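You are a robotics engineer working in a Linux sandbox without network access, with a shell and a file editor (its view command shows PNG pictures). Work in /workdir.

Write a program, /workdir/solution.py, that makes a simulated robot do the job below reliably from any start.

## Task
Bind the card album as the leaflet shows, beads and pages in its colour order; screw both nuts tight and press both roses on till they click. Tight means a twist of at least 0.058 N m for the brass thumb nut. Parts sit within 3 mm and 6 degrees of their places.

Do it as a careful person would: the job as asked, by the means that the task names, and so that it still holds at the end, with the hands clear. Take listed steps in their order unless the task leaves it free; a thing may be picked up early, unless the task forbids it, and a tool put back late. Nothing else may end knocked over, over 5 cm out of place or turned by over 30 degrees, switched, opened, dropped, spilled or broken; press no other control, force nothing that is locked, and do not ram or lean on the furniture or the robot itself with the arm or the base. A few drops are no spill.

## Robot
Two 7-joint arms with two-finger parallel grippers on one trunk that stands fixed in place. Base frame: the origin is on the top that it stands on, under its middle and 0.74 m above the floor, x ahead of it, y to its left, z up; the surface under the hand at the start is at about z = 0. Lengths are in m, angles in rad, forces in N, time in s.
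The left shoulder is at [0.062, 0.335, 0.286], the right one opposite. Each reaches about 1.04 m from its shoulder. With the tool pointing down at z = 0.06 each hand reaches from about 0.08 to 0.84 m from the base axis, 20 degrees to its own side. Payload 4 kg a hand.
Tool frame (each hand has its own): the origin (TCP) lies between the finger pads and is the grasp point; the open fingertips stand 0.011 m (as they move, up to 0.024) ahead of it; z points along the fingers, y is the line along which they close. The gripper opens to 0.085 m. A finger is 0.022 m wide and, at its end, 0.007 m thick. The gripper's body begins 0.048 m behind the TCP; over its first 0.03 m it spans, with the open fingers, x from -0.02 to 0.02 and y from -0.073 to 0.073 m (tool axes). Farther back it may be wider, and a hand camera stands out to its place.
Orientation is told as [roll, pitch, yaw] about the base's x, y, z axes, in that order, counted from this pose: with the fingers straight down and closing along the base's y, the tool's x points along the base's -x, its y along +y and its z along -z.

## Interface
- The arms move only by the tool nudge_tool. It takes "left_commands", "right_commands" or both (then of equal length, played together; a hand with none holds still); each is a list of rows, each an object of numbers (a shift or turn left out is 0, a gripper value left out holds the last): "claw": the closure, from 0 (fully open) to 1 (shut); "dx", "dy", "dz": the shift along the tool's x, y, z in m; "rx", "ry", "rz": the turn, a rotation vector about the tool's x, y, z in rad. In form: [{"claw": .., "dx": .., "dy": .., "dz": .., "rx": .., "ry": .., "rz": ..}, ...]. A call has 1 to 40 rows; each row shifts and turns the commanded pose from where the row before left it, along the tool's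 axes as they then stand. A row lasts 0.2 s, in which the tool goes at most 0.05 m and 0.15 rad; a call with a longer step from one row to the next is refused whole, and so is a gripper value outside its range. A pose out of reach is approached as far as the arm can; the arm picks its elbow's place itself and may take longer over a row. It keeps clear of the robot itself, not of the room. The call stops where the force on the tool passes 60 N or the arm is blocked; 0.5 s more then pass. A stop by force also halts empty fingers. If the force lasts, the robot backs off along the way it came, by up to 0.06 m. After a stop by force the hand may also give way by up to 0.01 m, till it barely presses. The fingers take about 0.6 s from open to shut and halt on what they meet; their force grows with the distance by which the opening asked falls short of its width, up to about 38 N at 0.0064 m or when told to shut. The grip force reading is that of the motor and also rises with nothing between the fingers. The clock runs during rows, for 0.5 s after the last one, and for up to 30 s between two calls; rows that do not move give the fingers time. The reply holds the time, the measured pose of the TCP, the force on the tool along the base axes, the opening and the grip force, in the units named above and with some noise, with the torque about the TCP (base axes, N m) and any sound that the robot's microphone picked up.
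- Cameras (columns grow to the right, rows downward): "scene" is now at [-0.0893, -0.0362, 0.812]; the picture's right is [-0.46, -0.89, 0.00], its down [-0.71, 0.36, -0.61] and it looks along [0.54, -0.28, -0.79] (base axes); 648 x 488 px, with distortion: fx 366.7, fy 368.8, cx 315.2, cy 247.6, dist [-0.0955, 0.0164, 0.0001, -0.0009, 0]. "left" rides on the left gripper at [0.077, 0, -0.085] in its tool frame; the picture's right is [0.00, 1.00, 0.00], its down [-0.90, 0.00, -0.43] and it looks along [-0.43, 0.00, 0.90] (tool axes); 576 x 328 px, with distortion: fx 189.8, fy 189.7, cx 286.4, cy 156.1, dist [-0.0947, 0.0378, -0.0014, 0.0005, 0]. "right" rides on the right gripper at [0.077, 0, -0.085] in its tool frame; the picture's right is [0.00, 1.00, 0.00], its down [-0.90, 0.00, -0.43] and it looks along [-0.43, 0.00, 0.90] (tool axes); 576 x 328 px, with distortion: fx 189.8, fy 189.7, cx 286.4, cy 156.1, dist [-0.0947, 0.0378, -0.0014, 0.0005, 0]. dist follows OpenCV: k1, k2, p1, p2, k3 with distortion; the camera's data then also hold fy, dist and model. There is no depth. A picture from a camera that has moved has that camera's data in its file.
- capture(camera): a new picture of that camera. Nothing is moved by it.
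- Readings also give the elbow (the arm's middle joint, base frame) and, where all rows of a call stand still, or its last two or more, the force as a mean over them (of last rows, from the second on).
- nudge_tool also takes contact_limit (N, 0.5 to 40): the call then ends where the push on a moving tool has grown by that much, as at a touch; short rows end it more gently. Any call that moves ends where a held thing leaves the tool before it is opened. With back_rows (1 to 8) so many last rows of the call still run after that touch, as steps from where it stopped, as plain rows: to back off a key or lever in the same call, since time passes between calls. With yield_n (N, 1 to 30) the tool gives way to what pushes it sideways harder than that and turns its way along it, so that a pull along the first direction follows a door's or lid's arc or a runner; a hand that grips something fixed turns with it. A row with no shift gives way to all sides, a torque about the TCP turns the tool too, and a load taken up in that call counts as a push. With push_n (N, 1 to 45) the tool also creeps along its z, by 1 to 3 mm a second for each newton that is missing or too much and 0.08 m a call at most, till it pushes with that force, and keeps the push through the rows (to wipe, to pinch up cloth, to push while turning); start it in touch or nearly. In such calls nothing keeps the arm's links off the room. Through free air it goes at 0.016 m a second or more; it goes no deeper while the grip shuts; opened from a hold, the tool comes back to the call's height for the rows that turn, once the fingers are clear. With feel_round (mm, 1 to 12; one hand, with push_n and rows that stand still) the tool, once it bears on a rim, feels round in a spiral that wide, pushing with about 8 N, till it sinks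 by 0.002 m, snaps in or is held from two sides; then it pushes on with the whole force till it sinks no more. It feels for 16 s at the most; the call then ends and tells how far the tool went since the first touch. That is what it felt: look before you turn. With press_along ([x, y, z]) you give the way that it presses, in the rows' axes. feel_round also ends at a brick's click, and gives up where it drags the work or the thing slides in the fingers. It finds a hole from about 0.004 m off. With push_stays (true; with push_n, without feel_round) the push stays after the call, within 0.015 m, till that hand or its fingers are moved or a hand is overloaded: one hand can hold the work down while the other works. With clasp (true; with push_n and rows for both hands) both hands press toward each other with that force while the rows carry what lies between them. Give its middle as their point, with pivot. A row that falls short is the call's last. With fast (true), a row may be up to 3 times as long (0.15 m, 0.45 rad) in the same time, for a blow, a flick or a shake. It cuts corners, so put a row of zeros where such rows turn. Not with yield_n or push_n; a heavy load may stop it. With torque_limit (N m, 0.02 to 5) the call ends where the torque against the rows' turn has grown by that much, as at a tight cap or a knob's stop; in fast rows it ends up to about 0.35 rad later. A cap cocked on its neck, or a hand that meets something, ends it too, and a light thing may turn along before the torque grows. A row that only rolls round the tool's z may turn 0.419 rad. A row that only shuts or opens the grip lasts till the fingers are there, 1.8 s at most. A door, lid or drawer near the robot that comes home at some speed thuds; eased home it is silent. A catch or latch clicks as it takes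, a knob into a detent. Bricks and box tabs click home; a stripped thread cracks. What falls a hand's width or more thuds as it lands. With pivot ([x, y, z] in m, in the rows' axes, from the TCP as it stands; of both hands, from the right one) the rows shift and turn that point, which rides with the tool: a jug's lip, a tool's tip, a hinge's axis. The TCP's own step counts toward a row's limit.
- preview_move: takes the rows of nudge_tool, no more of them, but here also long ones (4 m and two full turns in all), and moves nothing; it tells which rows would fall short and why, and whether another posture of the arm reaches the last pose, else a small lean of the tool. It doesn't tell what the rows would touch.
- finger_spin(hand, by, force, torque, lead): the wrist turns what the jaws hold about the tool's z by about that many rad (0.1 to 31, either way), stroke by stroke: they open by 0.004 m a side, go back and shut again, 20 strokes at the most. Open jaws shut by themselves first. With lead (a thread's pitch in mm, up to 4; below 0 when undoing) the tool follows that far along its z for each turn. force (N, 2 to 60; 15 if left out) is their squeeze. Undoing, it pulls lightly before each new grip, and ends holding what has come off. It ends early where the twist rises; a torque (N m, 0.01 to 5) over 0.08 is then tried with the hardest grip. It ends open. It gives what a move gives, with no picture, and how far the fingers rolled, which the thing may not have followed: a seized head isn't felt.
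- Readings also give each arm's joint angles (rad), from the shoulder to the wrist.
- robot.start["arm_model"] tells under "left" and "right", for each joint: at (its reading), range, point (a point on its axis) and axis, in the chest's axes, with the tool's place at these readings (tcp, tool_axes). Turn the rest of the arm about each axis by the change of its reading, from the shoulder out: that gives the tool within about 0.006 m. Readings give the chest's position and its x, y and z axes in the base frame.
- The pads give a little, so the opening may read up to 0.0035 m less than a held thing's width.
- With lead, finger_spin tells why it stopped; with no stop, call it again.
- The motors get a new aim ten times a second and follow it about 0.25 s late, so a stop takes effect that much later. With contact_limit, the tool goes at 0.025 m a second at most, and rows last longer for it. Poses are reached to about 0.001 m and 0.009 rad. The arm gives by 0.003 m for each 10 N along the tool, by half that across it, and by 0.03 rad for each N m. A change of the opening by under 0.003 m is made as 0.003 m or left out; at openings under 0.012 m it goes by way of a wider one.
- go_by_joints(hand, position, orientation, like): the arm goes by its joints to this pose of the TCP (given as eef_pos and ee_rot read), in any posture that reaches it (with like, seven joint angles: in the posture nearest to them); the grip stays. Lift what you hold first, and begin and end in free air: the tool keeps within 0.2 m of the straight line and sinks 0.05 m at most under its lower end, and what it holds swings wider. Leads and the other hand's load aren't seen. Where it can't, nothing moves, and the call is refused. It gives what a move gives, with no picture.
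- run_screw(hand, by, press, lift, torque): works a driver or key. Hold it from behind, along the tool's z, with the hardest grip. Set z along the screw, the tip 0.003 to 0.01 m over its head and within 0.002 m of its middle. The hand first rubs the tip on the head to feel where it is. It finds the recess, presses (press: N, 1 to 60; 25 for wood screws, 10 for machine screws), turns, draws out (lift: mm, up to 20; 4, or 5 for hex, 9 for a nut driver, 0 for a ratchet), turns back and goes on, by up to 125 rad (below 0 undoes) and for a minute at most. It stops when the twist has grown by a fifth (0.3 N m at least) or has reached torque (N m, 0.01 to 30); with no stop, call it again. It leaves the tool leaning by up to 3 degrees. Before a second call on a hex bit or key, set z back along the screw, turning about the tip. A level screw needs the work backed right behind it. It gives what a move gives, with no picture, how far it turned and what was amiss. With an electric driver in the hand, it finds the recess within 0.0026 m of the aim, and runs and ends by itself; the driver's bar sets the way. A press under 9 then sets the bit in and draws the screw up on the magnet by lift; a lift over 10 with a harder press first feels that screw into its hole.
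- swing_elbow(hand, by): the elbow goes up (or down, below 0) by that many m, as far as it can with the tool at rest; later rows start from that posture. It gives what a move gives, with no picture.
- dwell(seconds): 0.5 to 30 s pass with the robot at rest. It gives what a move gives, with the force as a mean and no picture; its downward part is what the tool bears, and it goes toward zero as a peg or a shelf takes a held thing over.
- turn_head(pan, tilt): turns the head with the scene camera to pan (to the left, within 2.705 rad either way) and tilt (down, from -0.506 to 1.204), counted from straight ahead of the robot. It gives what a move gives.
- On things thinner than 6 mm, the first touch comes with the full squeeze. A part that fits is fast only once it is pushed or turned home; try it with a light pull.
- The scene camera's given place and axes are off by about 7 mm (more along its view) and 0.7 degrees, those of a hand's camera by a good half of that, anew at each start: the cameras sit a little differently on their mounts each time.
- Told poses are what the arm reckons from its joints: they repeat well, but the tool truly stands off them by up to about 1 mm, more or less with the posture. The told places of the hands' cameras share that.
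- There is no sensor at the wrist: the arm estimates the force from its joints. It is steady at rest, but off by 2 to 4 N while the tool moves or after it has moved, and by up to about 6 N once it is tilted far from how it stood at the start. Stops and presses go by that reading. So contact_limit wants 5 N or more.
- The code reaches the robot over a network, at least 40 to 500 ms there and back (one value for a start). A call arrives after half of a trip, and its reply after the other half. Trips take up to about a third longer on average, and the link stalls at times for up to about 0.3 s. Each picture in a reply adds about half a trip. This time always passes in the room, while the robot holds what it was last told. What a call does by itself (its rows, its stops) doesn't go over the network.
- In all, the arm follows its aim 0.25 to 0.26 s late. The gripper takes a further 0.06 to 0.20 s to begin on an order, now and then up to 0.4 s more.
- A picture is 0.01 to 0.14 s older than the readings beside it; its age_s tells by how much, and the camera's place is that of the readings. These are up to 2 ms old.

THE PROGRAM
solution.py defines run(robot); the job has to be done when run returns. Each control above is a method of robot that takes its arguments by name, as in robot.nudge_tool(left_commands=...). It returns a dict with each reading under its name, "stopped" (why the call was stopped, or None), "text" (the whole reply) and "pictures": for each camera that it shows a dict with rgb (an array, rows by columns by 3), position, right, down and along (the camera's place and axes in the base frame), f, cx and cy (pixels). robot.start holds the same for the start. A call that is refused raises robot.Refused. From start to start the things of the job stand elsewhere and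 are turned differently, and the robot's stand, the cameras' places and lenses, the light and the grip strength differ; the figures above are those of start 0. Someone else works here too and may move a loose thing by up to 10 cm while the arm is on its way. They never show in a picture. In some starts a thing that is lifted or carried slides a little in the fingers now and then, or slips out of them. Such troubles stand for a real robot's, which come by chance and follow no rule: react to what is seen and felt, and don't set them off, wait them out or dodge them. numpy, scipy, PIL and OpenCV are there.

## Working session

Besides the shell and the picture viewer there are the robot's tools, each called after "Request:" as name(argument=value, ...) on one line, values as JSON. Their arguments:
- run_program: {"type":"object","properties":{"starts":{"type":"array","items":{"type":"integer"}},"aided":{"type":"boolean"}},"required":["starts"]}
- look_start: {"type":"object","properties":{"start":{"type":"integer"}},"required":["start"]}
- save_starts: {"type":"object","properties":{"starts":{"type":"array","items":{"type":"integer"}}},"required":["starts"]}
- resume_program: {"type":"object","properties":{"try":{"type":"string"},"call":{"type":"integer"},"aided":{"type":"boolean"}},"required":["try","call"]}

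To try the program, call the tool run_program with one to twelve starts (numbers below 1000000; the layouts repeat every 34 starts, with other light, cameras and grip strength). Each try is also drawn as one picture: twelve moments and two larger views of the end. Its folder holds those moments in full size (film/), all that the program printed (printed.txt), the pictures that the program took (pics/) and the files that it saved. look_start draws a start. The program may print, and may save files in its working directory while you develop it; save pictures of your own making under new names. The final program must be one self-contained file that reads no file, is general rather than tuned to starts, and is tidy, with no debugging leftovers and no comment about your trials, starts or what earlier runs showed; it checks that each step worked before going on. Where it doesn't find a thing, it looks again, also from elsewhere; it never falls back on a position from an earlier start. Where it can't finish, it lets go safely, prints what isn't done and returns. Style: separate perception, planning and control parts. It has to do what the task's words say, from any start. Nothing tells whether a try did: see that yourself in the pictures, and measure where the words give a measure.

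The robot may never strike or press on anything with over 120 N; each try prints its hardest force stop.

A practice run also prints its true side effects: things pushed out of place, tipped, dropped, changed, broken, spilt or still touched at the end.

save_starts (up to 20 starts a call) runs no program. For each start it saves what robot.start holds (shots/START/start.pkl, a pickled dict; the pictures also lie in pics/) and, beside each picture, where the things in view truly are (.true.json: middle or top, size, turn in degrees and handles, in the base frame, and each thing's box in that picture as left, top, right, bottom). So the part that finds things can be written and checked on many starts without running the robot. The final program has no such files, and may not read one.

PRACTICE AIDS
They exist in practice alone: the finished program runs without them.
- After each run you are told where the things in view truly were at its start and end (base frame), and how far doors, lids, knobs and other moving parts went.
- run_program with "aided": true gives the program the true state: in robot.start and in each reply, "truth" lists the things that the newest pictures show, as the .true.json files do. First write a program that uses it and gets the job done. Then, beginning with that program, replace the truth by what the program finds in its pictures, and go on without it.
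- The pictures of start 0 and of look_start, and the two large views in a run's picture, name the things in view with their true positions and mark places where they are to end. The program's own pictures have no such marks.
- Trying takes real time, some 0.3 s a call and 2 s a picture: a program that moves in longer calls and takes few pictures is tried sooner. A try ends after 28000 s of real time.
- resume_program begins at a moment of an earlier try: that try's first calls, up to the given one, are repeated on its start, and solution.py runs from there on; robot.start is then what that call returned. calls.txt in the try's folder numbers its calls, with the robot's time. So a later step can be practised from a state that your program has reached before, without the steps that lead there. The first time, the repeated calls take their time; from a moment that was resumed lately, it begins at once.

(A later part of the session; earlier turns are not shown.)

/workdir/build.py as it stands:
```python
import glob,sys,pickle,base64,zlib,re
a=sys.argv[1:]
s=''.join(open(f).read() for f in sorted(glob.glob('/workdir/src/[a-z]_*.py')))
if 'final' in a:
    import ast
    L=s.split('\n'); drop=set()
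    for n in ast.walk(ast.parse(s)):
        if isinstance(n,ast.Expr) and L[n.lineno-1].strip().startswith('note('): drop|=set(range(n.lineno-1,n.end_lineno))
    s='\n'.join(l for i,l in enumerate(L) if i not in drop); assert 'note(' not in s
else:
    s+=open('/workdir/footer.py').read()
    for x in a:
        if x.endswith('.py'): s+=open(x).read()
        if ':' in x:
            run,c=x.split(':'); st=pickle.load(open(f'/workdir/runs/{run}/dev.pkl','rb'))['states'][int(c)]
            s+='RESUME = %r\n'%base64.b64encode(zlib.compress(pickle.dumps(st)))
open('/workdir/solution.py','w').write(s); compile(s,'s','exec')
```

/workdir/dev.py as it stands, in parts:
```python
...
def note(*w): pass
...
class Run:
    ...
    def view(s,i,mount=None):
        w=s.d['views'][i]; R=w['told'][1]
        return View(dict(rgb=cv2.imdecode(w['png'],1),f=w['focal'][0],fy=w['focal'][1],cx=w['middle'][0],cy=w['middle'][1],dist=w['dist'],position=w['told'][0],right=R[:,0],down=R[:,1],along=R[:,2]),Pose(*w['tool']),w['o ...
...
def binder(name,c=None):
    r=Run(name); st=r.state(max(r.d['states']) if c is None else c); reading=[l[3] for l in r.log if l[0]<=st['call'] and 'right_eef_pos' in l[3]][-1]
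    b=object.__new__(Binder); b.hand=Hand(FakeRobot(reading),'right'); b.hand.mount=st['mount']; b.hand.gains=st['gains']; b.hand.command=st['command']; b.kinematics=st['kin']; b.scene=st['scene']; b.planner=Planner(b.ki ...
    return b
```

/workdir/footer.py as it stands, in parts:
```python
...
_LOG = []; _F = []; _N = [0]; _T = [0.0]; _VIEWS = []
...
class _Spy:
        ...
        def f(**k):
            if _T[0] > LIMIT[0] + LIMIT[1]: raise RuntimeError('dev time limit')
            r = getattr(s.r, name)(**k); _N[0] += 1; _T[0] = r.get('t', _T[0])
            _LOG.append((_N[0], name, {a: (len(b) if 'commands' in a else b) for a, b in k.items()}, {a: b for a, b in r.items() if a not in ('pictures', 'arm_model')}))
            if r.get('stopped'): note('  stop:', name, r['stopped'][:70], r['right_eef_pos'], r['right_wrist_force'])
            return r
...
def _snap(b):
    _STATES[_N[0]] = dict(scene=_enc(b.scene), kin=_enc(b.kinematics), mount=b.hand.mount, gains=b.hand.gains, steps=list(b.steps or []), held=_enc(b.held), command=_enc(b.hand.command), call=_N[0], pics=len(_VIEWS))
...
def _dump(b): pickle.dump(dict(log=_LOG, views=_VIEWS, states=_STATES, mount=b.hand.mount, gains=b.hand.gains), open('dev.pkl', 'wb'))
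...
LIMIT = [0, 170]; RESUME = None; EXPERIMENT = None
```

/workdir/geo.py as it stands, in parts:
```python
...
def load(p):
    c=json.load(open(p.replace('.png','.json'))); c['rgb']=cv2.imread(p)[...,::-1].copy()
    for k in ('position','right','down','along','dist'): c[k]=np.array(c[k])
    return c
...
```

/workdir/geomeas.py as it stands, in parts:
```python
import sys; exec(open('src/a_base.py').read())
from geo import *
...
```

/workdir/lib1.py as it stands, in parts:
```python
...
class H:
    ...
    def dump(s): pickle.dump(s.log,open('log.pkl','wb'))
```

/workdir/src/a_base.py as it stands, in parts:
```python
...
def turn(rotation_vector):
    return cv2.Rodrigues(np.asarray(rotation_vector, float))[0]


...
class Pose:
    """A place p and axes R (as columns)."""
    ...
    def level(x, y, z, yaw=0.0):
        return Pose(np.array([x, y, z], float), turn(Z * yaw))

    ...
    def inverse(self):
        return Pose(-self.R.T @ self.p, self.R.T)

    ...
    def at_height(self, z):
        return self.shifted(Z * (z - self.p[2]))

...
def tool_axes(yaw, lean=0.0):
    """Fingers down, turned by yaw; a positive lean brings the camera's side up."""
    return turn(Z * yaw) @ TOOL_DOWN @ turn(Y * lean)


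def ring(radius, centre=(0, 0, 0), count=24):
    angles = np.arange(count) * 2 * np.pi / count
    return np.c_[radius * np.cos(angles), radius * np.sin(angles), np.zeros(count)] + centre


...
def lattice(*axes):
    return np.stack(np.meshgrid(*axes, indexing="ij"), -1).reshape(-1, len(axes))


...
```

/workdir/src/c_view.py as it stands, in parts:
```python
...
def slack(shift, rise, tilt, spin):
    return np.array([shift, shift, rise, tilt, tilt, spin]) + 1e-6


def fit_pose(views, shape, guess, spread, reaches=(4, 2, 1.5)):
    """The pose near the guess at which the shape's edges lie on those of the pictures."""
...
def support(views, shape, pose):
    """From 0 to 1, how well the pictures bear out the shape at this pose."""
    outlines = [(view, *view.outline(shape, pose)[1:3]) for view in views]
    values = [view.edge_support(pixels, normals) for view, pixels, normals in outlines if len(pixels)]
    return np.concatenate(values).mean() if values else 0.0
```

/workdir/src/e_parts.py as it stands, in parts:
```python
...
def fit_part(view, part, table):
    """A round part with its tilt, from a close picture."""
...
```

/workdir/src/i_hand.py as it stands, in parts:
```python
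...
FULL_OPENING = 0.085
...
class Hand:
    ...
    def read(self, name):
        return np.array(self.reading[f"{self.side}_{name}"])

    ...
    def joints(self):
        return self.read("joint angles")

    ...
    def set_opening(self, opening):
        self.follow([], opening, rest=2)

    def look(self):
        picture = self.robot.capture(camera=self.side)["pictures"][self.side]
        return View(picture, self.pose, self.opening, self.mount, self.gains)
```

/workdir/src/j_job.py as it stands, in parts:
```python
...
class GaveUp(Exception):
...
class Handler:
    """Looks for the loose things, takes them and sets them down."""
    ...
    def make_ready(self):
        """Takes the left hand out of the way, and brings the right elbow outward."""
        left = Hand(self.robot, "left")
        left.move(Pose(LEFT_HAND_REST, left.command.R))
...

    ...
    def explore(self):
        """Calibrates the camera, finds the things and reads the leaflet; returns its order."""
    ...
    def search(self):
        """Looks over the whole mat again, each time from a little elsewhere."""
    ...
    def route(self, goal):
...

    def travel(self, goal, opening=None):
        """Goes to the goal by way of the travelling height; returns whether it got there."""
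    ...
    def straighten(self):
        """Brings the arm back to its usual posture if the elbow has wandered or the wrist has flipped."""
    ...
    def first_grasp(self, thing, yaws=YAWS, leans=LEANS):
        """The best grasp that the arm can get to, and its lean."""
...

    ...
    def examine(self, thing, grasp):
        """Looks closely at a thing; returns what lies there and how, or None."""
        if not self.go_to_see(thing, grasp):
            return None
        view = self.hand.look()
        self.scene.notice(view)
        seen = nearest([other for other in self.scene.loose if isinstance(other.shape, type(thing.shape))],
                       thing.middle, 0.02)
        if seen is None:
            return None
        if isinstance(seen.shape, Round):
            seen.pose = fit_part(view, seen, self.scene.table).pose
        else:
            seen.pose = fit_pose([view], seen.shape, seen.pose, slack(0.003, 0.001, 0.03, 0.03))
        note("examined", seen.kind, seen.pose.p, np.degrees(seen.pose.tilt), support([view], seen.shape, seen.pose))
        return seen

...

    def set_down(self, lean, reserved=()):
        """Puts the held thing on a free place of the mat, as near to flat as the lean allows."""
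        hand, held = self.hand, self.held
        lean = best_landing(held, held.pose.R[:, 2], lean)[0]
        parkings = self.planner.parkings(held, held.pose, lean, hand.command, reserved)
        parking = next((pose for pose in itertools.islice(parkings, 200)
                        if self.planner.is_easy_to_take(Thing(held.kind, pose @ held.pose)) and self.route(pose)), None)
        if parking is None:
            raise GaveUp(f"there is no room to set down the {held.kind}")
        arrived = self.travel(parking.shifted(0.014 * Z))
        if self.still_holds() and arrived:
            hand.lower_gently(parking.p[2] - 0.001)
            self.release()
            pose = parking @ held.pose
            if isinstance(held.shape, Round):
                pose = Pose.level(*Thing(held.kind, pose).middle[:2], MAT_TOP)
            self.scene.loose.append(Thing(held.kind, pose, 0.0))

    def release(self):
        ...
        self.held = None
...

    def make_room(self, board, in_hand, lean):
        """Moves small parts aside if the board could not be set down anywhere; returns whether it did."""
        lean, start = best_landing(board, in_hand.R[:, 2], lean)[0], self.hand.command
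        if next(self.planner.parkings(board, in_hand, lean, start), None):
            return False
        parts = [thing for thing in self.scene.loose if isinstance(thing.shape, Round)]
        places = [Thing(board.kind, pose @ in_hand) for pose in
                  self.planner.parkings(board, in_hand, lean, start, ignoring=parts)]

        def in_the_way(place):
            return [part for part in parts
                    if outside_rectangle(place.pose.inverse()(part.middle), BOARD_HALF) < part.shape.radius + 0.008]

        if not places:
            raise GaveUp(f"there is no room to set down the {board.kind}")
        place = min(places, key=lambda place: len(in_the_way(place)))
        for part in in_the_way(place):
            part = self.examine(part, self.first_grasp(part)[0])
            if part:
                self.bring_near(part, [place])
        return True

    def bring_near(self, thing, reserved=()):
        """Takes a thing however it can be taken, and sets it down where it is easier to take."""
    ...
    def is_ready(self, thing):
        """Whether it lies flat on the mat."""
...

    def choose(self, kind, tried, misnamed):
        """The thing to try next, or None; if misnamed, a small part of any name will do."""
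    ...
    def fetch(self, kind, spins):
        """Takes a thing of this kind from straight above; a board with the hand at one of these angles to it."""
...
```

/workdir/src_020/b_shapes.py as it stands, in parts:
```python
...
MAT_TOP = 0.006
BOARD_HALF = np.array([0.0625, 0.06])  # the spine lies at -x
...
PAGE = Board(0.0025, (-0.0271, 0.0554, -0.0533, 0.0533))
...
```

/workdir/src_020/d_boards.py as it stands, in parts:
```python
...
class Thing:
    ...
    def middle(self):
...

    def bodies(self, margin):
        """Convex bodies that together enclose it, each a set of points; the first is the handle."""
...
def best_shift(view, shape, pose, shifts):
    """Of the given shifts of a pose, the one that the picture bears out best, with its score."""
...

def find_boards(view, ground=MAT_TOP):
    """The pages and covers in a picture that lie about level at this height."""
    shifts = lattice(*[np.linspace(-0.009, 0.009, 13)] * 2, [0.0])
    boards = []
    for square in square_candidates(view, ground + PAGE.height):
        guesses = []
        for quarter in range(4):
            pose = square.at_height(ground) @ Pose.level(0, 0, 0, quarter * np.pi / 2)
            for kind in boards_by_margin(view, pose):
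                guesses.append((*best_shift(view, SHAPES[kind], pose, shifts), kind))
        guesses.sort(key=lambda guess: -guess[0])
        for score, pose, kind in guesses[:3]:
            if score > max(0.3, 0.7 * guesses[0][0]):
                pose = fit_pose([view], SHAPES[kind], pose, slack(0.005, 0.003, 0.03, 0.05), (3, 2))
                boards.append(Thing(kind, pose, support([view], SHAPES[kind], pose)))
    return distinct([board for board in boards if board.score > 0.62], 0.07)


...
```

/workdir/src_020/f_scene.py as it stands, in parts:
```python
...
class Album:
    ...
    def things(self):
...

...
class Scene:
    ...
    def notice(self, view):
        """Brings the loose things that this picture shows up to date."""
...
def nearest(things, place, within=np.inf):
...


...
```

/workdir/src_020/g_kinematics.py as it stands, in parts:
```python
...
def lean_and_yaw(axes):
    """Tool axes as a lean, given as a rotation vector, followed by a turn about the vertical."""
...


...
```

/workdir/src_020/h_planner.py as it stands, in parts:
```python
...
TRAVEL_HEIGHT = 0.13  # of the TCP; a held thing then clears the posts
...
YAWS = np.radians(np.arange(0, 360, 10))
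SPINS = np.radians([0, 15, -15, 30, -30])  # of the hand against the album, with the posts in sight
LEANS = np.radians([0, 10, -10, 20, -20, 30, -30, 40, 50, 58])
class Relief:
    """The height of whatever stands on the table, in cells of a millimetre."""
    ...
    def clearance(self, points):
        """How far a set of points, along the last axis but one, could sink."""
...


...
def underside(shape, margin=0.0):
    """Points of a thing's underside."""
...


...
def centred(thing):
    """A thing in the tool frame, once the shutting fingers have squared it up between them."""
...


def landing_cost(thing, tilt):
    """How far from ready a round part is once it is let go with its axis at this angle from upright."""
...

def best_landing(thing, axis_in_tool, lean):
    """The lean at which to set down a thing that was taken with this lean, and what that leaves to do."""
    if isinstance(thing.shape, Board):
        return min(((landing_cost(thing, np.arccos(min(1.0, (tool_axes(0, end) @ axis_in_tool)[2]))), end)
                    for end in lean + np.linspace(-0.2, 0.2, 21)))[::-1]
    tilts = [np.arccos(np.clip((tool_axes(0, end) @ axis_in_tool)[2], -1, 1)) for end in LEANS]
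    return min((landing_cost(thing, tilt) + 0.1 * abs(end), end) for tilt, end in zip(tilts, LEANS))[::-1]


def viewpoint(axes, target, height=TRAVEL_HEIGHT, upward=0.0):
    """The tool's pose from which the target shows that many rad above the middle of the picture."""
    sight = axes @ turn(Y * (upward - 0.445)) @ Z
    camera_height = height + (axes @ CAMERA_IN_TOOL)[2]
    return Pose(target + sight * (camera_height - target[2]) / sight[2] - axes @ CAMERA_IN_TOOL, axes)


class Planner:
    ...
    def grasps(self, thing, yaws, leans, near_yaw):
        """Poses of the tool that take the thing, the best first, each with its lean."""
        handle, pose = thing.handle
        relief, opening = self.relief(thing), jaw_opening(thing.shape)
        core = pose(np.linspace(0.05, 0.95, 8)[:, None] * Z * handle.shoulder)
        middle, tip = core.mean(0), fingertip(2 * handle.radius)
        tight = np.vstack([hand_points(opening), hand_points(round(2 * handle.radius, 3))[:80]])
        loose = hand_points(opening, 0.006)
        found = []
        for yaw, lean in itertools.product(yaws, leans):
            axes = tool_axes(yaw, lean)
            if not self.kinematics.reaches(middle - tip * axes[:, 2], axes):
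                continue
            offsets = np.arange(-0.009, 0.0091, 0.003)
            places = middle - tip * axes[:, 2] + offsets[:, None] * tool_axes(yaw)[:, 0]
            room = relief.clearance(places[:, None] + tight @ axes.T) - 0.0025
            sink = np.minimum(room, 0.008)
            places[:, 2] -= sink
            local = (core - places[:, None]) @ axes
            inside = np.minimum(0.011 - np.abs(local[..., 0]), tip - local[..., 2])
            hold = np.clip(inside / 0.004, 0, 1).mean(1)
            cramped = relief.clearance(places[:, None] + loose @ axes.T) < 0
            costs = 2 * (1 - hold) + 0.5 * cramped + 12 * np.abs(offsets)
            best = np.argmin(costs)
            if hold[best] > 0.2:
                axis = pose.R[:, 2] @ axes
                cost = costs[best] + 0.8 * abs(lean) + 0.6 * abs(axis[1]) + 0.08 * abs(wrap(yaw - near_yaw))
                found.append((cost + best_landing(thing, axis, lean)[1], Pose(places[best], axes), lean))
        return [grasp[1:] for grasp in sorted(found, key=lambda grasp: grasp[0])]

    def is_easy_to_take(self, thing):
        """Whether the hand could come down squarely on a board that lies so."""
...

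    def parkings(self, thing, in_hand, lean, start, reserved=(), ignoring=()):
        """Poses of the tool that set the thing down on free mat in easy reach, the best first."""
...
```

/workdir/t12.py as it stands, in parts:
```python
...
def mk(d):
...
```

View /workdir/o.png

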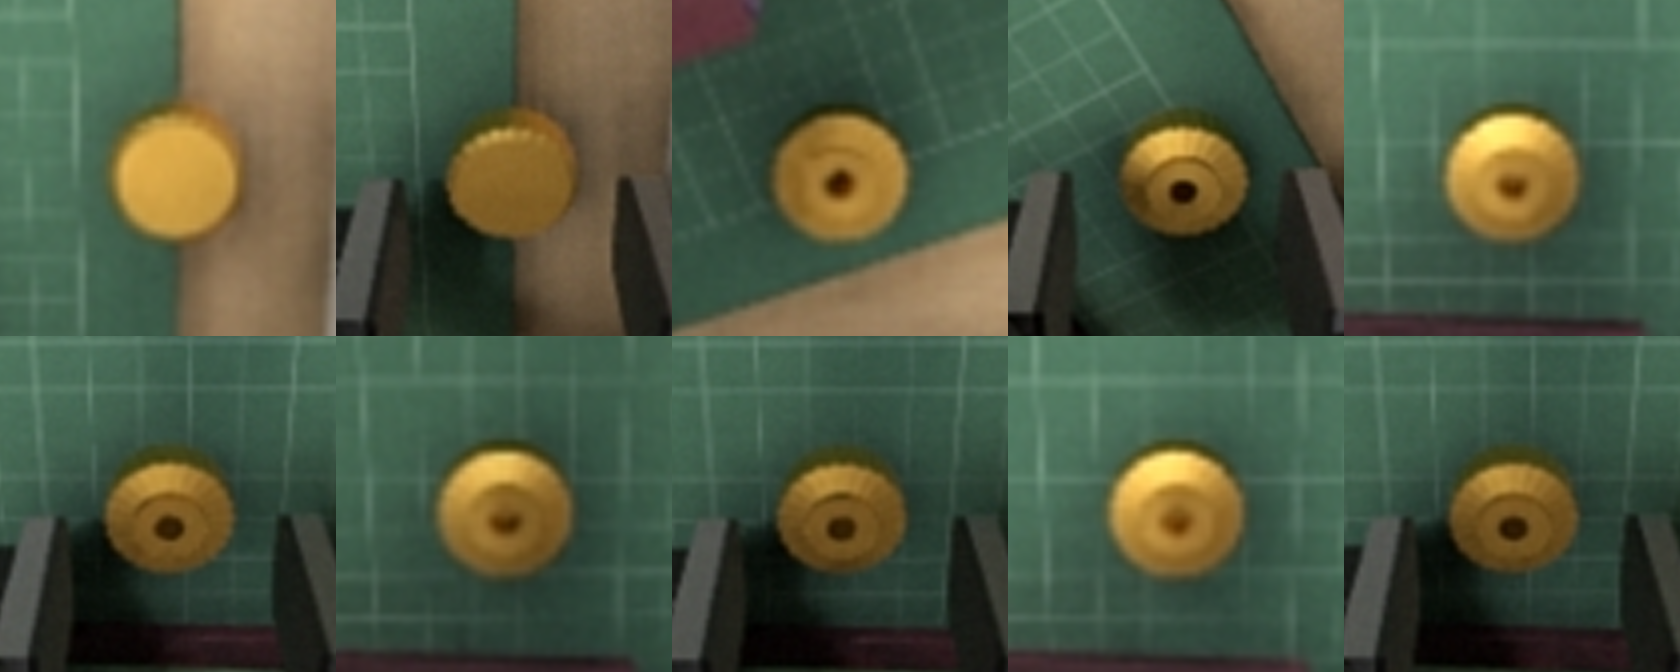

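```bash
cd /workdir; grep -n "blue page\|hover\|stop" runs/022_start480/notes.txt | sed -n 1,200p | awk 'NR>28' | cut -c1-170 | head -60; ls runs/022_start480
```

```text
94:c215 p63 t335 examined blue page [ 0.3552 -0.2872  0.0063] 1.875 0.770
95:c217 p64 t337 hover [ 0.31  1.12 -0.07] 0.615 0.910
96:c218 p64 t339   stop: nudge_tool stopped in row 5 (right hand): the force on the tool changed by as muc [0.3924, -0.2756, 0.0443] [-0.6, 1.5, 2.4]
98:c235 p72 t370 examined blue page [ 0.3556 -0.2866  0.0089] 1.277 0.826
99:c237 p73 t372 hover [-0.1606  0.8108 -0.2083] 0.682 0.904
100:c238 p73 t375   stop: nudge_tool stopped in row 6 (right hand): the force on the tool changed by as muc [0.3916, -0.2754, 0.0444] [0.3, 1.5, 3.5]
101:c241 p74 t380 examined blue page [ 0.3546 -0.2865  0.013 ] 6.269 0.913
102:c241 p74 t380 bring near blue page 0.000 0.000
103:c243 p75 t386 hover [0.4689 0.4197 0.1982] 0.930 0.899
105:c252 p76 t399 examined blue page [ 0.3358 -0.2814  0.0061] 0.154 0.915
106:c254 p77 t402 hover [ 0.2589  0.0508 -0.0357] 0.918 0.910
108:c257 p77 t407   stop: nudge_tool stopped in row 4 (right hand): the held thing left the tool; the comma [0.3721, -0.2702, 0.1309] [-0.9, 3.0, 0.2]
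109:c257 p77 t407 lost blue page [ 0.3721 -0.2702  0.1309]
112:c287 p92 t464 examined blue page [ 0.3713 -0.2726  0.0069] 1.029 0.802
113:c289 p93 t466 hover [ 0.66 -1.37 -0.08] 0.671 0.872
114:c290 p93 t469   stop: nudge_tool stopped in row 6 (right hand): the force on the tool changed by as muc [0.401, -0.2569, 0.0433] [0.0, 2.0, 4.4]
115:c293 p94 t471 examined blue page [ 0.3713 -0.2728  0.0065] 1.270 0.806
116:c295 p95 t474 hover [ 0.54 -1.09  0.08] 0.690 0.878
117:c296 p95 t477   stop: nudge_tool stopped in row 6 (right hand): the force on the tool changed by as muc [0.4007, -0.258, 0.0432] [-1.0, 0.9, 2.8]
calls.txt
dev.pkl
film
film.png
notes.txt
pics
printed.txt
solution.py
```

```bash
cd /workdir; grep -n "examined blue\|lost\|=====" runs/022_start480/notes.txt | cut -c1-120; cat > t17.py <<'E'
from dev import *
import re
def cases(runs):
    for d in runs:
        if not os.path.exists(d+'/dev.pkl'): continue
        r=None
        for l in open(d+'/notes.txt'):
            m=re.match(r'c(\d+) p(\d+) t\d+ examined (\w+ (?:page|cover)) \[(.*?)\] (\S+) (\S+)',l)
            if m:
                r=r or Run(os.path.basename(d)); yield r,int(m.group(2)),m.group(3),np.array(list(map(float,m.group(4).split()))),float(m.group(5)),float(m.group(6))
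if __name__=='__main__':
    D=[]
    for r,i,kind,p,tilt,s in cases(sorted(glob.glob('runs/02[02]_*')+glob.glob('runs/01[4-9]_*'))):
        if i>=r.n: continue
        D.append(dict(run=os.path.basename(r.dir),i=i,kind=kind,p=p,tilt=tilt,s=s,w=r.d['views'][i],mount=r.mount,gains=r.gains))
    pickle.dump(D,open('exb.pkl','wb')); print(len(D))
    S=np.array([d['s'] for d in D]); print(np.percentile(S,[0,2,5,10,25,50,75]))
    for d in D:
        if d['s']<.86 or d['tilt']>1.2 or abs(d['p'][2]-.006)>.001: print(d['run'],d['i'],d['kind'],d['p'],d['tilt'],d['s'])
E
python t17.py
```

```text
5:c22 p8 t51 ===== pink bead 0
18:c45 p14 t83 ===== pink bead 1
29:c64 p18 t112 ===== green page 0
47:c99 p27 t157 ===== white bead 0
57:c119 p32 t187 ===== white bead 1
73:c149 p38 t230 ===== blue page 0
74:c151 p39 t234 examined blue page [ 0.2787 -0.2768  0.006 ] 0.128 0.941
78:c162 p41 t248 examined blue page [ 0.3228 -0.2813  0.0059] 0.375 0.938
82:c167 p42 t255 lost blue page [ 0.36   -0.2706  0.1302]
84:c183 p50 t284 examined blue page [ 0.3557 -0.2872  0.0069] 1.505 0.814
87:c189 p52 t291 examined blue page [ 0.3549 -0.2872  0.0066] 1.746 0.804
91:c209 p61 t326 examined blue page [ 0.3551 -0.2881  0.0063] 1.602 0.794
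94:c215 p63 t335 examined blue page [ 0.3552 -0.2872  0.0063] 1.875 0.770
98:c235 p72 t370 examined blue page [ 0.3556 -0.2866  0.0089] 1.277 0.826
101:c241 p74 t380 examined blue page [ 0.3546 -0.2865  0.013 ] 6.269 0.913
105:c252 p76 t399 examined blue page [ 0.3358 -0.2814  0.0061] 0.154 0.915
109:c257 p77 t407 lost blue page [ 0.3721 -0.2702  0.1309]
112:c287 p92 t464 examined blue page [ 0.3713 -0.2726  0.0069] 1.029 0.802
115:c293 p94 t471 examined blue page [ 0.3713 -0.2728  0.0065] 1.270 0.806
468
[0.752  0.776  0.7923 0.8104 0.853  0.893  0.924 ]
014_start202 17 green page [ 0.8723 -0.126   0.0059] 0.0 0.799
014_start202 20 green page [ 0.8719 -0.126   0.0058] 0.0 0.807
014_start202 22 green page [ 0.7104 -0.1756  0.0054] 0.0 0.85
014_start202 69 purple page [ 0.9049 -0.2991  0.0065] 0.0 0.791
014_start203 17 green page [ 0.9105 -0.1063  0.0057] 0.06 0.781
014_start203 70 purple page [ 0.836  -0.2809  0.0058] 0.0 0.859
014_start204 19 green page [ 0.8035 -0.0906  0.0064] 0.0 0.852
014_start204 72 purple page [ 0.8901 -0.2978  0.0061] 0.0 0.816
014_start205 70 purple page [ 0.9025 -0.2809  0.0056] 0.717 0.859
014_start205 89 front cover [ 0.5601 -0.3092  0.0054] 0.784 0.853
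014_start206 17 green page [ 0.8856 -0.1062  0.0059] 1.094 0.785
014_start206 36 blue page [ 0.2706 -0.2819  0.0061] 1.028 0.859
014_start207 17 green page [ 0.8543 -0.1219  0.0059] 0.665 0.795
014_start207 19 green page [ 0.6661 -0.2821  0.0099] 3.955 0.886
014_start208 17 green page [ 0.8295 -0.1085  0.0058] 0.0 0.819
014_start208 79 purple page [ 0.8936 -0.2799  0.0058] 0.087 0.819
014_start209 17 green page [ 0.863  -0.1012  0.0057] 0.0 0.799
014_start209 20 green page [ 0.8639 -0.1019  0.0068] 0.0 0.809
014_start209 86 front cover [ 0.5594 -0.3099  0.0057] 0.0 0.835
014_start210 17 green page [ 0.8869 -0.0623  0.0053] 0.432 0.807
014_start210 88 front cover [ 0.5047 -0.3264  0.0056] 0.0 0.845
014_start211 17 green page [ 0.8748 -0.0694  0.0045] 0.0 0.866
018_start311 18 purple page [ 0.8351 -0.275   0.0064] 0.121 0.843
018_start311 21 green page [ 0.8631 -0.1008  0.0064] 0.292 0.849
018_start311 24 green page [ 0.8631 -0.1011  0.0065] 0.436 0.85
018_start319 15 purple page [ 0.8442 -0.2522  0.0045] 0.606 0.829
018_start319 18 blue page [ 0.2086 -0.2965  0.0072] 0.643 0.917
018_start319 21 green page [ 0.8985 -0.0688  0.0045] 0.59 0.83
018_start319 24 green page [ 0.8978 -0.0691  0.0044] 0.371 0.89
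018_start320 12 purple page [ 0.8647 -0.2928  0.0059] 0.283 0.828
018_start320 15 green page [ 0.8673 -0.0765  0.0057] 0.129 0.849
018_start320 25 blue page [ 0.3711 -0.2634  0.0058] 0.194 0.852
018_start324 44 purple page [ 0.8701 -0.2962  0.0066] 0.183 0.845
018_start325 28 green page [ 0.8362 -0.1155  0.0057] 0.201 0.854
018_start325 34 purple page [ 0.855  -0.2804  0.0056] 0.494 0.855
018_start325 37 purple page [ 0.8546 -0.2809  0.0055] 0.654 0.841
018_start327 18 blue page [ 0.2055 -0.2953  0.0051] 3.939 0.902
018_start327 21 green page [ 0.8444 -0.0824  0.0061] 0.066 0.802
018_start327 24 purple page [ 0.8973 -0.2537  0.0066] 0.519 0.799
018_start327 27 purple page [ 0.8971 -0.2537  0.0062] 0.394 0.851
018_start328 18 blue page [ 0.2043 -0.281   0.006 ] 3.793 0.887
018_start328 23 blue page [ 0.2038 -0.281   0.0062] 4.246 0.89
018_start328 26 green page [ 0.8865 -0.1179  0.0049] 0.286 0.884
018_start328 31 green page [ 0.8865 -0.1182  0.0045] 0.935 0.836
018_start332 27 purple page [ 0.901  -0.2752  0.0058] 0.323 0.833
018_start332 33 green page [ 0.8915 -0.0753  0.0057] 0.403 0.784
018_start332 38 green page [ 0.8915 -0.0751  0.0059] 1.036 0.806
018_start333 22 purple page [ 0.7406 -0.3533  0.0045] 0.358 0.86
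018_start334 12 purple page [ 0.8664 -0.2989  0.0063] 0.092 0.788
018_start334 23 green page [ 0.8766 -0.0627  0.0063] 0.424 0.828
018_start334 30 green page [ 0.8767 -0.0631  0.0058] 0.53 0.818
018_start335 18 blue page [ 0.208  -0.2836  0.0056] 3.882 0.893
018_start335 26 green page [ 0.8653 -0.0878  0.0061] 0.409 0.776
019_start342 19 green page [ 0.8872 -0.1064  0.0059] 0.404 0.857
019_start342 70 purple page [ 0.882 -0.279  0.006] 0.231 0.847
019_start342 91 front cover [ 0.5115 -0.3268  0.0054] 0.49 0.854
019_start345 86 front cover [ 0.5598 -0.3092  0.0056] 0.33 0.859
019_start351 37 blue page [ 0.3618 -0.3158  0.0053] 0.353 0.855
019_start351 91 front cover [ 0.5502 -0.3154  0.0056] 0.344 0.836
019_start353 75 purple page [ 0.8472 -0.252   0.0061] 0.234 0.843
019_start358 81 purple page [ 0.8693 -0.2968  0.0058] 0.313 0.833
019_start358 111 front cover [ 0.5275 -0.3294  0.0057] 0.571 0.816
019_start359 17 green page [ 0.8355 -0.1153  0.0057] 0.097 0.853
019_start359 90 front cover [ 0.5584 -0.3333  0.0054] 0.218 0.825
019_start361 17 green page [ 0.8435 -0.0818  0.006 ] 0.23 0.832
019_start361 34 blue page [ 0.2047 -0.2948  0.0053] 3.619 0.905
019_start361 68 purple page [ 0.8963 -0.2522  0.0061] 0.463 0.8
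019_start361 87 front cover [ 0.5418 -0.3316  0.0056] 0.321 0.823
019_start362 19 green page [ 0.888  -0.1183  0.0061] 0.254 0.845
019_start362 22 green page [ 0.8891 -0.1191  0.0068] 0.516 0.774
019_start362 24 green page [ 0.7283 -0.1501  0.0062] 0.19 0.857
019_start362 39 blue page [ 0.2064 -0.2809  0.005 ] 4.064 0.892
019_start366 17 green page [ 0.8926 -0.0734  0.0059] 0.271 0.806
019_start366 72 purple page [ 0.9021 -0.2734  0.0059] 0.313 0.85
019_start367 85 front cover [ 0.5724 -0.3157  0.0057] 0.362 0.841
019_start367 94 front cover [ 0.5793 -0.3167  0.0057] 0.425 0.829
019_start368 17 green page [ 0.8766 -0.0644  0.006 ] 0.129 0.856
019_start368 66 purple page [ 0.8664 -0.3     0.0061] 0.152 0.793
019_start368 85 front cover [ 0.5777 -0.3198  0.0057] 0.374 0.851
019_start369 20 green page [ 0.8638 -0.0872  0.0047] 0.515 0.828
019_start369 37 blue page [ 0.2079 -0.2843  0.0061] 3.876 0.894
020_start411 18 green page [ 0.8536 -0.1229  0.0056] 0.301 0.829
020_start411 67 purple page [ 0.8793 -0.3033  0.0056] 0.216 0.805
020_start411 84 front cover [ 0.6145 -0.3338  0.0055] 0.105 0.806
020_start412 78 purple page [ 0.8924 -0.2801  0.0052] 0.233 0.849
020_start420 17 green page [ 0.8381 -0.0843  0.006 ] 0.18 0.776
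020_start420 68 purple page [ 0.8957 -0.2879  0.0063] 0.327 0.764
020_start420 87 front cover [ 0.5598 -0.311   0.0058] 0.506 0.809
020_start422 19 green page [ 0.8684 -0.0756  0.0065] 0.51 0.819
020_start422 39 blue page [ 0.3888 -0.2528  0.0056] 0.101 0.837
020_start422 69 purple page [ 0.866  -0.2914  0.0066] 0.082 0.791
020_start422 86 front cover [ 0.5565 -0.3082  0.006 ] 0.411 0.767
020_start423 96 front cover [ 0.56   -0.3101  0.0057] 0.466 0.842
020_start428 17 green page [ 0.8838 -0.0932  0.0057] 0.445 0.756
020_start428 19 green page [ 0.4268 -0.1037  0.0058] 0.219 0.851
020_start428 84 purple page [ 0.9033 -0.2634  0.006 ] 0.483 0.808
020_start428 105 front cover [ 0.5596 -0.3103  0.0058] 0.439 0.776
020_start430 17 green page [ 0.8871 -0.1184  0.006 ] 0.194 0.852
020_start430 20 green page [ 0.8872 -0.1186  0.0059] 0.573 0.778
020_start430 34 green page [ 0.8889 -0.1167  0.0058] 0.165 0.851
020_start430 53 blue page [ 0.2046 -0.2814  0.0058] 4.206 0.888
020_start430 90 purple page [ 0.8357 -0.2776  0.0057] 0.247 0.831
020_start430 99 purple page [ 0.8611 -0.2658  0.0059] 0.051 0.846
020_start430 118 front cover [ 0.5096 -0.3344  0.0056] 0.416 0.752
020_start433 17 green page [ 0.8973 -0.0797  0.0059] 0.16 0.85
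020_start433 87 front cover [ 0.5644 -0.3083  0.006 ] 0.205 0.838
020_start438 17 green page [ 0.8354 -0.1158  0.0059] 0.083 0.828
020_start438 64 purple page [ 0.9042 -0.2789  0.0058] 0.056 0.811
020_start438 83 front cover [ 0.5826 -0.3198  0.0057] 0.173 0.778
020_start439 17 green page [ 0.7981 -0.0556  0.0061] 0.736 0.792
020_start439 70 purple page [ 0.7787 -0.2402  0.0061] 0.413 0.856
020_start439 130 front cover [ 0.4716 -0.3131  0.0056] 0.271 0.852
020_start440 17 green page [ 0.8718 -0.1252  0.0061] 0.138 0.787
020_start440 20 green page [ 0.8719 -0.1254  0.0061] 0.509 0.793
020_start440 22 green page [ 0.72   -0.1885  0.006 ] 0.103 0.844
020_start440 78 purple page [ 0.9047 -0.2986  0.0061] 0.468 0.792
020_start440 95 front cover [ 0.5603 -0.3104  0.0056] 0.325 0.815
020_start441 21 green page [ 0.9105 -0.1057  0.006 ] 0.241 0.807
020_start441 91 front cover [ 0.5599 -0.3102  0.0059] 0.338 0.827
022_start476 79 purple page [ 0.8897 -0.2984  0.0054] 0.234 0.835
022_start476 100 front cover [ 0.5591 -0.31    0.0055] 0.447 0.857
022_start477 17 green page [ 0.8902 -0.0603  0.0061] 0.16 0.828
022_start477 70 purple page [ 0.902  -0.282   0.0054] 0.365 0.797
022_start477 89 front cover [ 0.5595 -0.3108  0.0055] 0.184 0.829
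022_start480 50 blue page [ 0.3557 -0.2872  0.0069] 1.505 0.814
022_start480 52 blue page [ 0.3549 -0.2872  0.0066] 1.746 0.804
022_start480 61 blue page [ 0.3551 -0.2881  0.0063] 1.602 0.794
022_start480 63 blue page [ 0.3552 -0.2872  0.0063] 1.875 0.77
022_start480 72 blue page [ 0.3556 -0.2866  0.0089] 1.277 0.826
022_start480 74 blue page [ 0.3546 -0.2865  0.013 ] 6.269 0.913
022_start480 92 blue page [ 0.3713 -0.2726  0.0069] 1.029 0.802
022_start480 94 blue page [ 0.3713 -0.2728  0.0065] 1.27 0.806
022_start482 17 green page [ 0.8872 -0.0616  0.0061] 0.506 0.785
022_start482 72 purple page [ 0.835  -0.2403  0.0061] 0.298 0.854
022_start482 104 front cover [ 0.5046 -0.3255  0.0057] 0.092 0.822
022_start484 34 blue page [ 0.1983 -0.3141  0.0053] 4.401 0.928
022_start484 66 purple page [ 0.8786 -0.22    0.0058] 0.312 0.843
022_start484 85 front cover [ 0.5555 -0.292   0.0056] 0.276 0.817
022_start485 37 blue page [ 0.2023 -0.2782  0.0053] 3.812 0.93
022_start485 69 purple page [ 0.85   -0.2502  0.0059] 0.302 0.858
022_start486 17 green page [ 0.889  -0.0715  0.0066] 0.398 0.762
022_start486 19 green page [ 0.7477 -0.1485  0.0061] 0.382 0.858
022_start486 36 blue page [ 0.4297 -0.1757  0.0058] 0.11 0.836
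022_start486 67 purple page [ 0.8887 -0.2601  0.0063] 0.447 0.762
022_start486 86 front cover [ 0.5674 -0.3128  0.0056] 0.247 0.811
022_start486 89 front cover [ 0.5127 -0.3138  0.0056] 0.252 0.818
022_start492 17 green page [ 0.8741 -0.1154  0.006 ] 0.179 0.786
022_start492 68 purple page [ 0.8347 -0.2867  0.006 ] 0.018 0.851
022_start492 87 front cover [ 0.5587 -0.3139  0.0058] 0.358 0.829
022_start499 66 purple page [ 0.8623 -0.2972  0.0059] 0.211 0.832
022_start500 17 green page [ 0.848  -0.0951  0.0064] 0.168 0.841
022_start500 34 blue page [ 0.1976 -0.3218  0.0053] 3.938 0.912
```

```bash
cd /workdir; cp -r src src_022; python - <<'E'
import re
p='src/d_boards.py'; s=open(p).read()
s=s.replace('''def find_boards(view, ground=MAT_TOP):''','''def fit_board(view, board):
    """A board with its tilt; one side of it may rest on another thing."""
    shape, eye, seen = board.shape, view.camera.p, board.pose
    corners, shifts = lattice(*zip(-BOARD_HALF, BOARD_HALF), [0.0]), lattice(*[np.linspace(-0.006, 0.006, 9)] * 2, [0.0])
    guesses = []
    for way, tilt in itertools.product(ring(1.0, count=12), (0.06, 0.12, 0.18, 0.25)):
        axes = turn(Z * seen.yaw) @ turn(way * tilt)
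        place = along_ray(eye, seen.p, MAT_TOP - (corners @ axes[2]).min())
        guesses.append(best_shift(view, shape, Pose(place, axes), shifts))
    poses = [fit_pose([view], shape, seen, slack(0.003, 0.001, 0.03, 0.03))]
    poses += [fit_pose([view], shape, pose, slack(0.003, 0.002, 0.03, 0.03), (3, 2, 1.5))
              for _, pose in sorted(guesses, key=lambda guess: -guess[0])[:3]]
    fits = [Thing(board.kind, pose, support([view], shape, pose)) for pose in poses]
    return max(fits, key=lambda fit: fit.score + 0.02 * (fit is fits[0]))


def find_boards(view, ground=MAT_TOP):''')
open(p,'w').write(s)
p='src/a_base.py'; s=open(p).read()
s=s.replace('''def ring(radius,''','''def along_ray(eye, point, height):
    """Where the ray from the eye through a point is at this height."""
    return eye + (point - eye) * (height - eye[2]) / (point[2] - eye[2])


def ring(radius,''')
open(p,'w').write(s)
E
cat > t18.py <<'E'
from dev import *
from t12 import mk
D=pickle.load(open('exb.pkl','rb')); n=0; T=0
for d in D[int(sys.argv[1])::int(sys.argv[2])]:
    v=mk(d); B=[b for b in find_boards(v) if b.kind==d['kind'] and np.linalg.norm((b.pose.p-d['p'])[:2])<.02]
    if not B: n+=1; continue
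    b=B[0]; p0=fit_pose([v],b.shape,b.pose,slack(.003,.001,.03,.03)); t=time.time(); f=fit_board(v,b); T+=time.time()-t
    if np.linalg.norm(f.pose.p-p0.p)>1e-5: print(d['run'],d['i'],d['kind'],p0.p,round(np.degrees(p0.tilt),1),round(support([v],b.shape,p0),2),'->',f.pose.p,round(np.degrees(f.pose.tilt),1),round(f.score,2),flush=True)
print('not found',n,T/len(D)*2)
E
(timeout 560 python t18.py 0 2 > a.txt & timeout 560 python t18.py 1 2 > b.txt; wait); cat a.txt b.txt
```

```text
022_start480 52 blue page [ 0.3549 -0.2872  0.0065] 1.7 0.8 -> [ 0.3549 -0.2865  0.0134] 6.7 0.94
022_start480 63 blue page [ 0.3552 -0.2871  0.0068] 1.9 0.78 -> [ 0.3551 -0.2862  0.0133] 6.6 0.93
022_start480 92 blue page [ 0.3713 -0.2727  0.0076] 1.6 0.81 -> [ 0.371  -0.2737  0.0143] 7.8 0.93
not found 0 0.19733054923196125
022_start480 50 blue page [ 0.3557 -0.2872  0.0076] 2.1 0.82 -> [ 0.3556 -0.2865  0.0131] 6.7 0.94
022_start480 61 blue page [ 0.355  -0.2876  0.0075] 1.8 0.82 -> [ 0.3549 -0.2867  0.0134] 6.8 0.94
022_start480 72 blue page [ 0.3556 -0.287   0.0072] 1.7 0.8 -> [ 0.3554 -0.2861  0.0131] 6.8 0.93
022_start480 94 blue page [ 0.3713 -0.2728  0.007 ] 2.3 0.8 -> [ 0.3711 -0.2734  0.0146] 8.2 0.92
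not found 0 0.1941576472714416
```

```bash
cd /workdir; python - <<'E'
p='src/h_planner.py'; s=open(p).read()
a=s.index('def best_landing'); b=s.index('def viewpoint')
s=s[:a]+'''def landings(thing, axis_in_tool, lean):
    """The leans at which to set down a thing that was taken with this lean, as (cost, lean), the best first."""
    is_board = isinstance(thing.shape, Board)
    ends = lean + np.linspace(-0.2, 0.2, 21) if is_board else LEANS
    tilts = [np.arccos(np.clip((tool_axes(0, end) @ axis_in_tool)[2], -1, 1)) for end in ends]
    return sorted((landing_cost(thing, tilt) + 0.1 * abs(end) * (not is_board), end) for tilt, end in zip(tilts, ends))


'''+s[b:]
s=s.replace("cost + best_landing(thing, axis, lean)[1]","cost + landings(thing, axis, lean)[0][0]")
open(p,'w').write(s)
p='src/j_job.py'; s=open(p).read()
a=s.index('    def set_down'); b=s.index('        arrived = self.travel(parking.shifted')
s=s[:a]+'''    def parking(self, lean, reserved):
        """The best pose that the arm can get to for setting down the held thing, which was taken with this lean."""
        held = self.held
        for _, end in landings(held, held.pose.R[:, 2], lean)[:4]:
            poses = list(self.planner.parkings(held, held.pose, end, self.hand.command, reserved))
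            for pose in poses[:40] + poses[40::6]:
                if self.planner.is_easy_to_take(Thing(held.kind, pose @ held.pose)) and self.route(pose):
                    return pose
        raise GaveUp(f"there is no room to set down the {held.kind}")

    def set_down(self, lean, reserved=()):
        """Puts the held thing on a free place of the mat, as near to flat as the lean allows."""
        hand, held, parking = self.hand, self.held, self.parking(lean, reserved)
'''+s[b:]
s=s.replace("lean, start = best_landing(board, in_hand.R[:, 2], lean)[0], self.hand.command","lean, start = landings(board, in_hand.R[:, 2], lean)[0][1], self.hand.command")
s=s.replace("seen.pose = fit_pose([view], seen.shape, seen.pose, slack(0.003, 0.001, 0.03, 0.03))","seen.pose = fit_board(view, seen).pose")
open(p,'w').write(s)
E
grep -n best_landing src/*; cat > t15.py <<'E'
from dev import *
b=binder('022_start483',220); sc=b.scene; r=b.run
v=r.view(60); sc.notice(v); t=nearest(sc.loose,np.array([.4564,-.3347,0]),.02); t.pose=fit_part(v,t,sc.table).pose; print(t.pose.p,t.pose.R[:,2])
rd=[l[3] for l in r.log if l[0]<=236 and 'right_eef_pos' in l[3]][-1]; b.hand.reading=rd; b.hand.command=b.hand.pose
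g,lean=b.first_grasp(t); print(np.degrees(lean),np.degrees(lean_and_yaw(g.R)[1]))
held=centred(Thing(t.kind,g.inverse()@t.pose)); b.held=held; sc.loose.remove(t)
rd=[l[3] for l in r.log if l[0]<=241 and 'right_eef_pos' in l[3]][-1]; b.hand.reading=rd; b.hand.command=b.hand.pose; print(b.hand.joints)
t0=time.time(); p=b.parking(lean,()); print(p.p,lean_and_yaw(p.R),time.time()-t0)
# timing of board parking
b=binder('022_start483',0+min(r.d['states'])); sc=b.scene
for t in [t for t in sc.loose if isinstance(t.shape,Board)]:
    g,lean=b.first_grasp(t)
    if g is None: continue
    b.held=centred(Thing(t.kind,g.inverse()@t.pose)); sc.loose.remove(t); t0=time.time()
    try: p=b.parking(lean,()); print(t.kind,p.p,time.time()-t0)
    except GaveUp as e: print(e,time.time()-t0)
    sc.loose.append(t); b.held=None
E
python t15.py
```

```text
[ 0.4564 -0.3347  0.0145] [ 0.0125  0.9981 -0.0597]
0.0 90.0
[-0.679  0.688 -1.038  1.915  0.726  0.972 -2.276]
[ 0.6338 -0.3135  0.0294] (array([-0.    ,  1.0123,  0.    ]), np.float64(2.792526803190927)) 13.18205714225769
purple page [ 0.4602 -0.1002  0.0379] 0.16015291213989258
yellow page [ 0.4592 -0.1122  0.0349] 0.2112712860107422
blue page [ 0.6763 -0.1416  0.0382] 0.21405839920043945
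front cover [ 0.589  -0.2699  0.0359] 0.19663667678833008
green page [ 0.3936 -0.0992  0.0376] 0.16629648208618164
```

```bash
cd /workdir; cat > exp13.py <<'E'
LIMIT[1]=2500
_release=Handler.release; _LAST=[None]
def _spyrelease(self):
    _LAST[0]=self.hand.pose@self.held.pose; _release(self)
Handler.release=_spyrelease
def _flip(t): return t.pose@Pose(Z*t.shape.height,turn(X*np.pi))
def _truth(b,kind,place):
    T=[t for l in _LOG[-3:] for t in l[3].get('truth',[]) if kind in str(t.get('name'))]
    note('TRUTH',str(T)[:900])
def _shots(b,t,n):
    y0=lean_and_yaw(b.hand.pose.R)[1]
    for k in range(n):
        pose=viewpoint(tool_axes(y0+k*1.1*(1 if b.hand.joints[6]<0 else -1)),t.middle,TRAVEL_HEIGHT,0.1)
        if b.travel(pose,FULL_OPENING): b.hand.look(); note('SHOT',t.kind,t.middle,t.pose.R[:,2])
    _truth(b,t.kind,t.middle)
def _turn(b,kind):
    al=b.scene.album; t=b.choose(kind,[],False); t=b.examine(t,b.first_grasp(t)[0])
    b.bring_near(t); t=b.scene.loose[-1]; t=b.examine(t,b.first_grasp(t)[0]); t.pose=_flip(t); note('LIE')
    for step in range(4):
        b.straighten(); _LAST[0]=None; b.bring_near(t)
        if _LAST[0] is None: note('NOT TURNED'); return
        axis=_LAST[0].R[:,2]; t=b.scene.loose[-1]; note('TURNED',kind,step,axis)
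        _shots(b,t,3)
        t=b.examine(t,None)
        if t is None or t.kind!=kind: note('NOT SEEN',t and t.kind)
        if t is None: return
        t.kind=kind
        if step==1: axis=-axis
        if t.pose.R[:,2]@axis<0: t.pose=_flip(t)
        note('NOW',t.pose.R[:,2]); _dump(b)
def _page_on(b,off):
    al=b.scene.album
    parts=[t for t in b.scene.loose if isinstance(t.shape,Round) and b.is_ready(t)]
    b.fetch('blue page',SPINS); held=b.held
    for r in sorted(parts,key=lambda t:(t.kind!='rose',np.linalg.norm(t.middle[:2]-[.5,-.25]))):
        for yaw in YAWS[::3]:
            board=Pose.level(*r.middle[:2],MAT_TOP+r.shape.height+.001,yaw)@Pose(-np.array(off))
            others=[o for o in b.scene.loose+al.things() if o is not r]
            rel=Relief(b.scene,[x for o in others for x in o.bodies(.003)])
            if rel.clearance(board.at_height(MAT_TOP+.001)(underside(PAGE)))>0 and b.route(board@held.pose.inverse()):
                b.travel(board@held.pose.inverse()); b.release(); note('LAID',r.kind,board.p,yaw); b.search(); _truth(b,'blue',None)
                note('LOOSE',[(t.kind,t.middle,round(np.degrees(t.pose.tilt))) for t in b.scene.loose if t.kind=='blue page']); return
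    note('no place'); b.set_down(0.0)
def EXPERIMENT(b):
    b.make_ready(); b.explore(); b.straighten(); _snap(b)
    for job in (lambda:_turn(b,'nut'),lambda:_turn(b,'rose'),lambda:_page_on(b,[-.012,.012,0]),lambda:(b.fetch('blue page',SPINS),b.set_down(0.0))):
        try: job()
        except Exception: note(traceback.format_exc())
        _snap(b); _dump(b)
    for k in range(3):
        try:
            b.fetch('rose',SPINS); p=b.parking(0.0,()); b.travel(Pose(p.p,tool_axes(lean_and_yaw(p.R)[1],0.5)).at_height(.12)); b.hand.set_opening(.05); b.held=None; note('DROPPED'); b.search(); _snap(b)
            for t in [t for t in b.scene.loose if t.kind=='rose']: note('ROSE',t.middle)
            t=nearest([t for t in b.scene.loose if t.kind=='rose'],p.p); t=b.examine(t,None); _shots(b,t,1)
        except Exception: note(traceback.format_exc())
        _dump(b)
E
python build.py exp13.py
```

```text
(no output)
```

Request:
run_program(starts=[500,477], aided=true)

```text
start 500: the program ran to its end; ended at 833 s after 419 calls; force stops 0; side effects: none; picture: runs/023_start500/film.png
truly, at the start (base frame, m): album back cover middle [0.56, -0.15, 0.044], turned 0.0 degrees; spacer bead middle [0.62, -0.046, 0.011], turned 98.0 degrees; spacer bead middle [0.852, -0.361, 0.011], turned -13.0 degrees; album page middle [0.848, -0.096, 0.012], turned -143.0 degrees; spacer bead middle [0.764, -0.364, 0.011], turned -178.0 degrees; spacer bead middle [0.447, -0.16, 0.011], turned -36.0 degrees; album page middle [0.197, -0.322, 0.011], turned 9.0 degrees; spacer bead middle [0.384, -0.055, 0.011], turned -43.0 degrees; spacer bead middle [0.73, -0.244, 0.011], turned 155.0 degrees; album page middle [0.285, -0.115, 0.012], turned 1.0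 degrees; spacer bead middle [0.455, -0.253, 0.011], turned -6.0 degrees; spacer bead middle [0.676, -0.36, 0.011], turned -63.0 degrees; album page middle [0.835, -0.275, 0.012], turned -2.0 degrees; spacer bead middle [0.374, -0.313, 0.011], turned -96.0 degrees; spacer bead middle [0.38, -0.367, 0.011], turned 101.0 degrees; album front cover middle [0.56, -0.31, 0.013], turned 1.0 degrees
truly, at the end (base frame, m): album back cover middle [0.56, -0.15, 0.044], turned 0.0 degrees; spacer bead middle [0.62, -0.046, 0.011], turned 98.0 degrees; spacer bead middle [0.852, -0.361, 0.011], turned -13.0 degrees; album page middle [0.848, -0.096, 0.012], turned -143.0 degrees; spacer bead middle [0.764, -0.364, 0.011], turned -178.0 degrees; spacer bead middle [0.446, -0.16, 0.011], turned -34.0 degrees; album page middle [0.462, -0.236, 0.022], turned -24.0 degrees; spacer bead middle [0.384, -0.055, 0.011], turned -43.0 degrees; spacer bead middle [0.73, -0.244, 0.011], turned 155.0 degrees; album page middle [0.285, -0.115, 0.012], turned 1.0 degrees; spacer bead middle [0.455, -0.253, 0.011], turned -6.0 degrees; spacer bead middle [0.678, -0.342, 0.011], turned -67.0 degrees; album page middle [0.835, -0.275, 0.012], turned -2.0 degrees; spacer bead middle [0.374, -0.313, 0.011], turned -96.0 degrees; spacer bead middle [0.38, -0.367, 0.011], turned 101.0 degrees; album front cover middle [0.56, -0.31, 0.013], turned 1.0 degrees

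start 477: the program ran to its end; ended at 481 s after 245 calls; force stops 0; side effects: none; picture: runs/023_start477/film.png
truly, at the start (base frame, m): album back cover middle [0.56, -0.15, 0.044], turned 0.0 degrees; spacer bead middle [0.525, -0.048, 0.011], turned -25.0 degrees; spacer bead middle [0.667, -0.346, 0.011], turned -180.0 degrees; album page middle [0.89, -0.06, 0.012], turned -33.0 degrees; spacer bead middle [0.69, -0.388, 0.008], turned -83.0 degrees; spacer bead middle [0.397, -0.385, 0.009], turned -131.0 degrees; album page middle [0.294, -0.298, 0.012], turned 172.0 degrees; spacer bead middle [0.458, -0.076, 0.011], turned -65.0 degrees; spacer bead middle [0.742, -0.33, 0.011], turned -169.0 degrees; album page middle [0.285, -0.115, 0.012], turned 1.0 degrees; spacer bead middle [0.408, -0.25, 0.011], turned -161.0 degrees; spacer bead middle [0.446, -0.252, 0.011], turned -114.0 degrees; album page middle [0.902, -0.281, 0.012], turned 179.0 degrees; spacer bead middle [0.423, -0.344, 0.011], turned -75.0 degrees; spacer bead middle [0.452, -0.39, 0.005], turned 56.0 degrees; album front cover middle [0.56, -0.31, 0.013], turned 1.0 degrees
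truly, at the end (base frame, m): album back cover middle [0.56, -0.15, 0.044], turned 0.0 degrees; spacer bead middle [0.525, -0.048, 0.011], turned -25.0 degrees; spacer bead middle [0.667, -0.346, 0.011], turned -180.0 degrees; album page middle [0.89, -0.06, 0.012], turned -33.0 degrees; spacer bead middle [0.69, -0.388, 0.008], turned -83.0 degrees; spacer bead middle [0.397, -0.385, 0.009], turned -131.0 degrees; album page middle [0.743, -0.236, 0.012], turned 120.0 degrees; spacer bead middle [0.458, -0.076, 0.011], turned -65.0 degrees; spacer bead middle [0.742, -0.33, 0.011], turned -169.0 degrees; album page middle [0.285, -0.115, 0.012], turned 1.0 degrees; spacer bead middle [0.408, -0.25, 0.011], turned -161.0 degrees; spacer bead middle [0.446, -0.252, 0.011], turned -114.0 degrees; album page middle [0.902, -0.281, 0.012], turned 179.0 degrees; spacer bead middle [0.423, -0.344, 0.011], turned -75.0 degrees; spacer bead middle [0.452, -0.39, 0.005], turned 56.0 degrees; album front cover middle [0.56, -0.31, 0.013], turned 1.0 degrees
```

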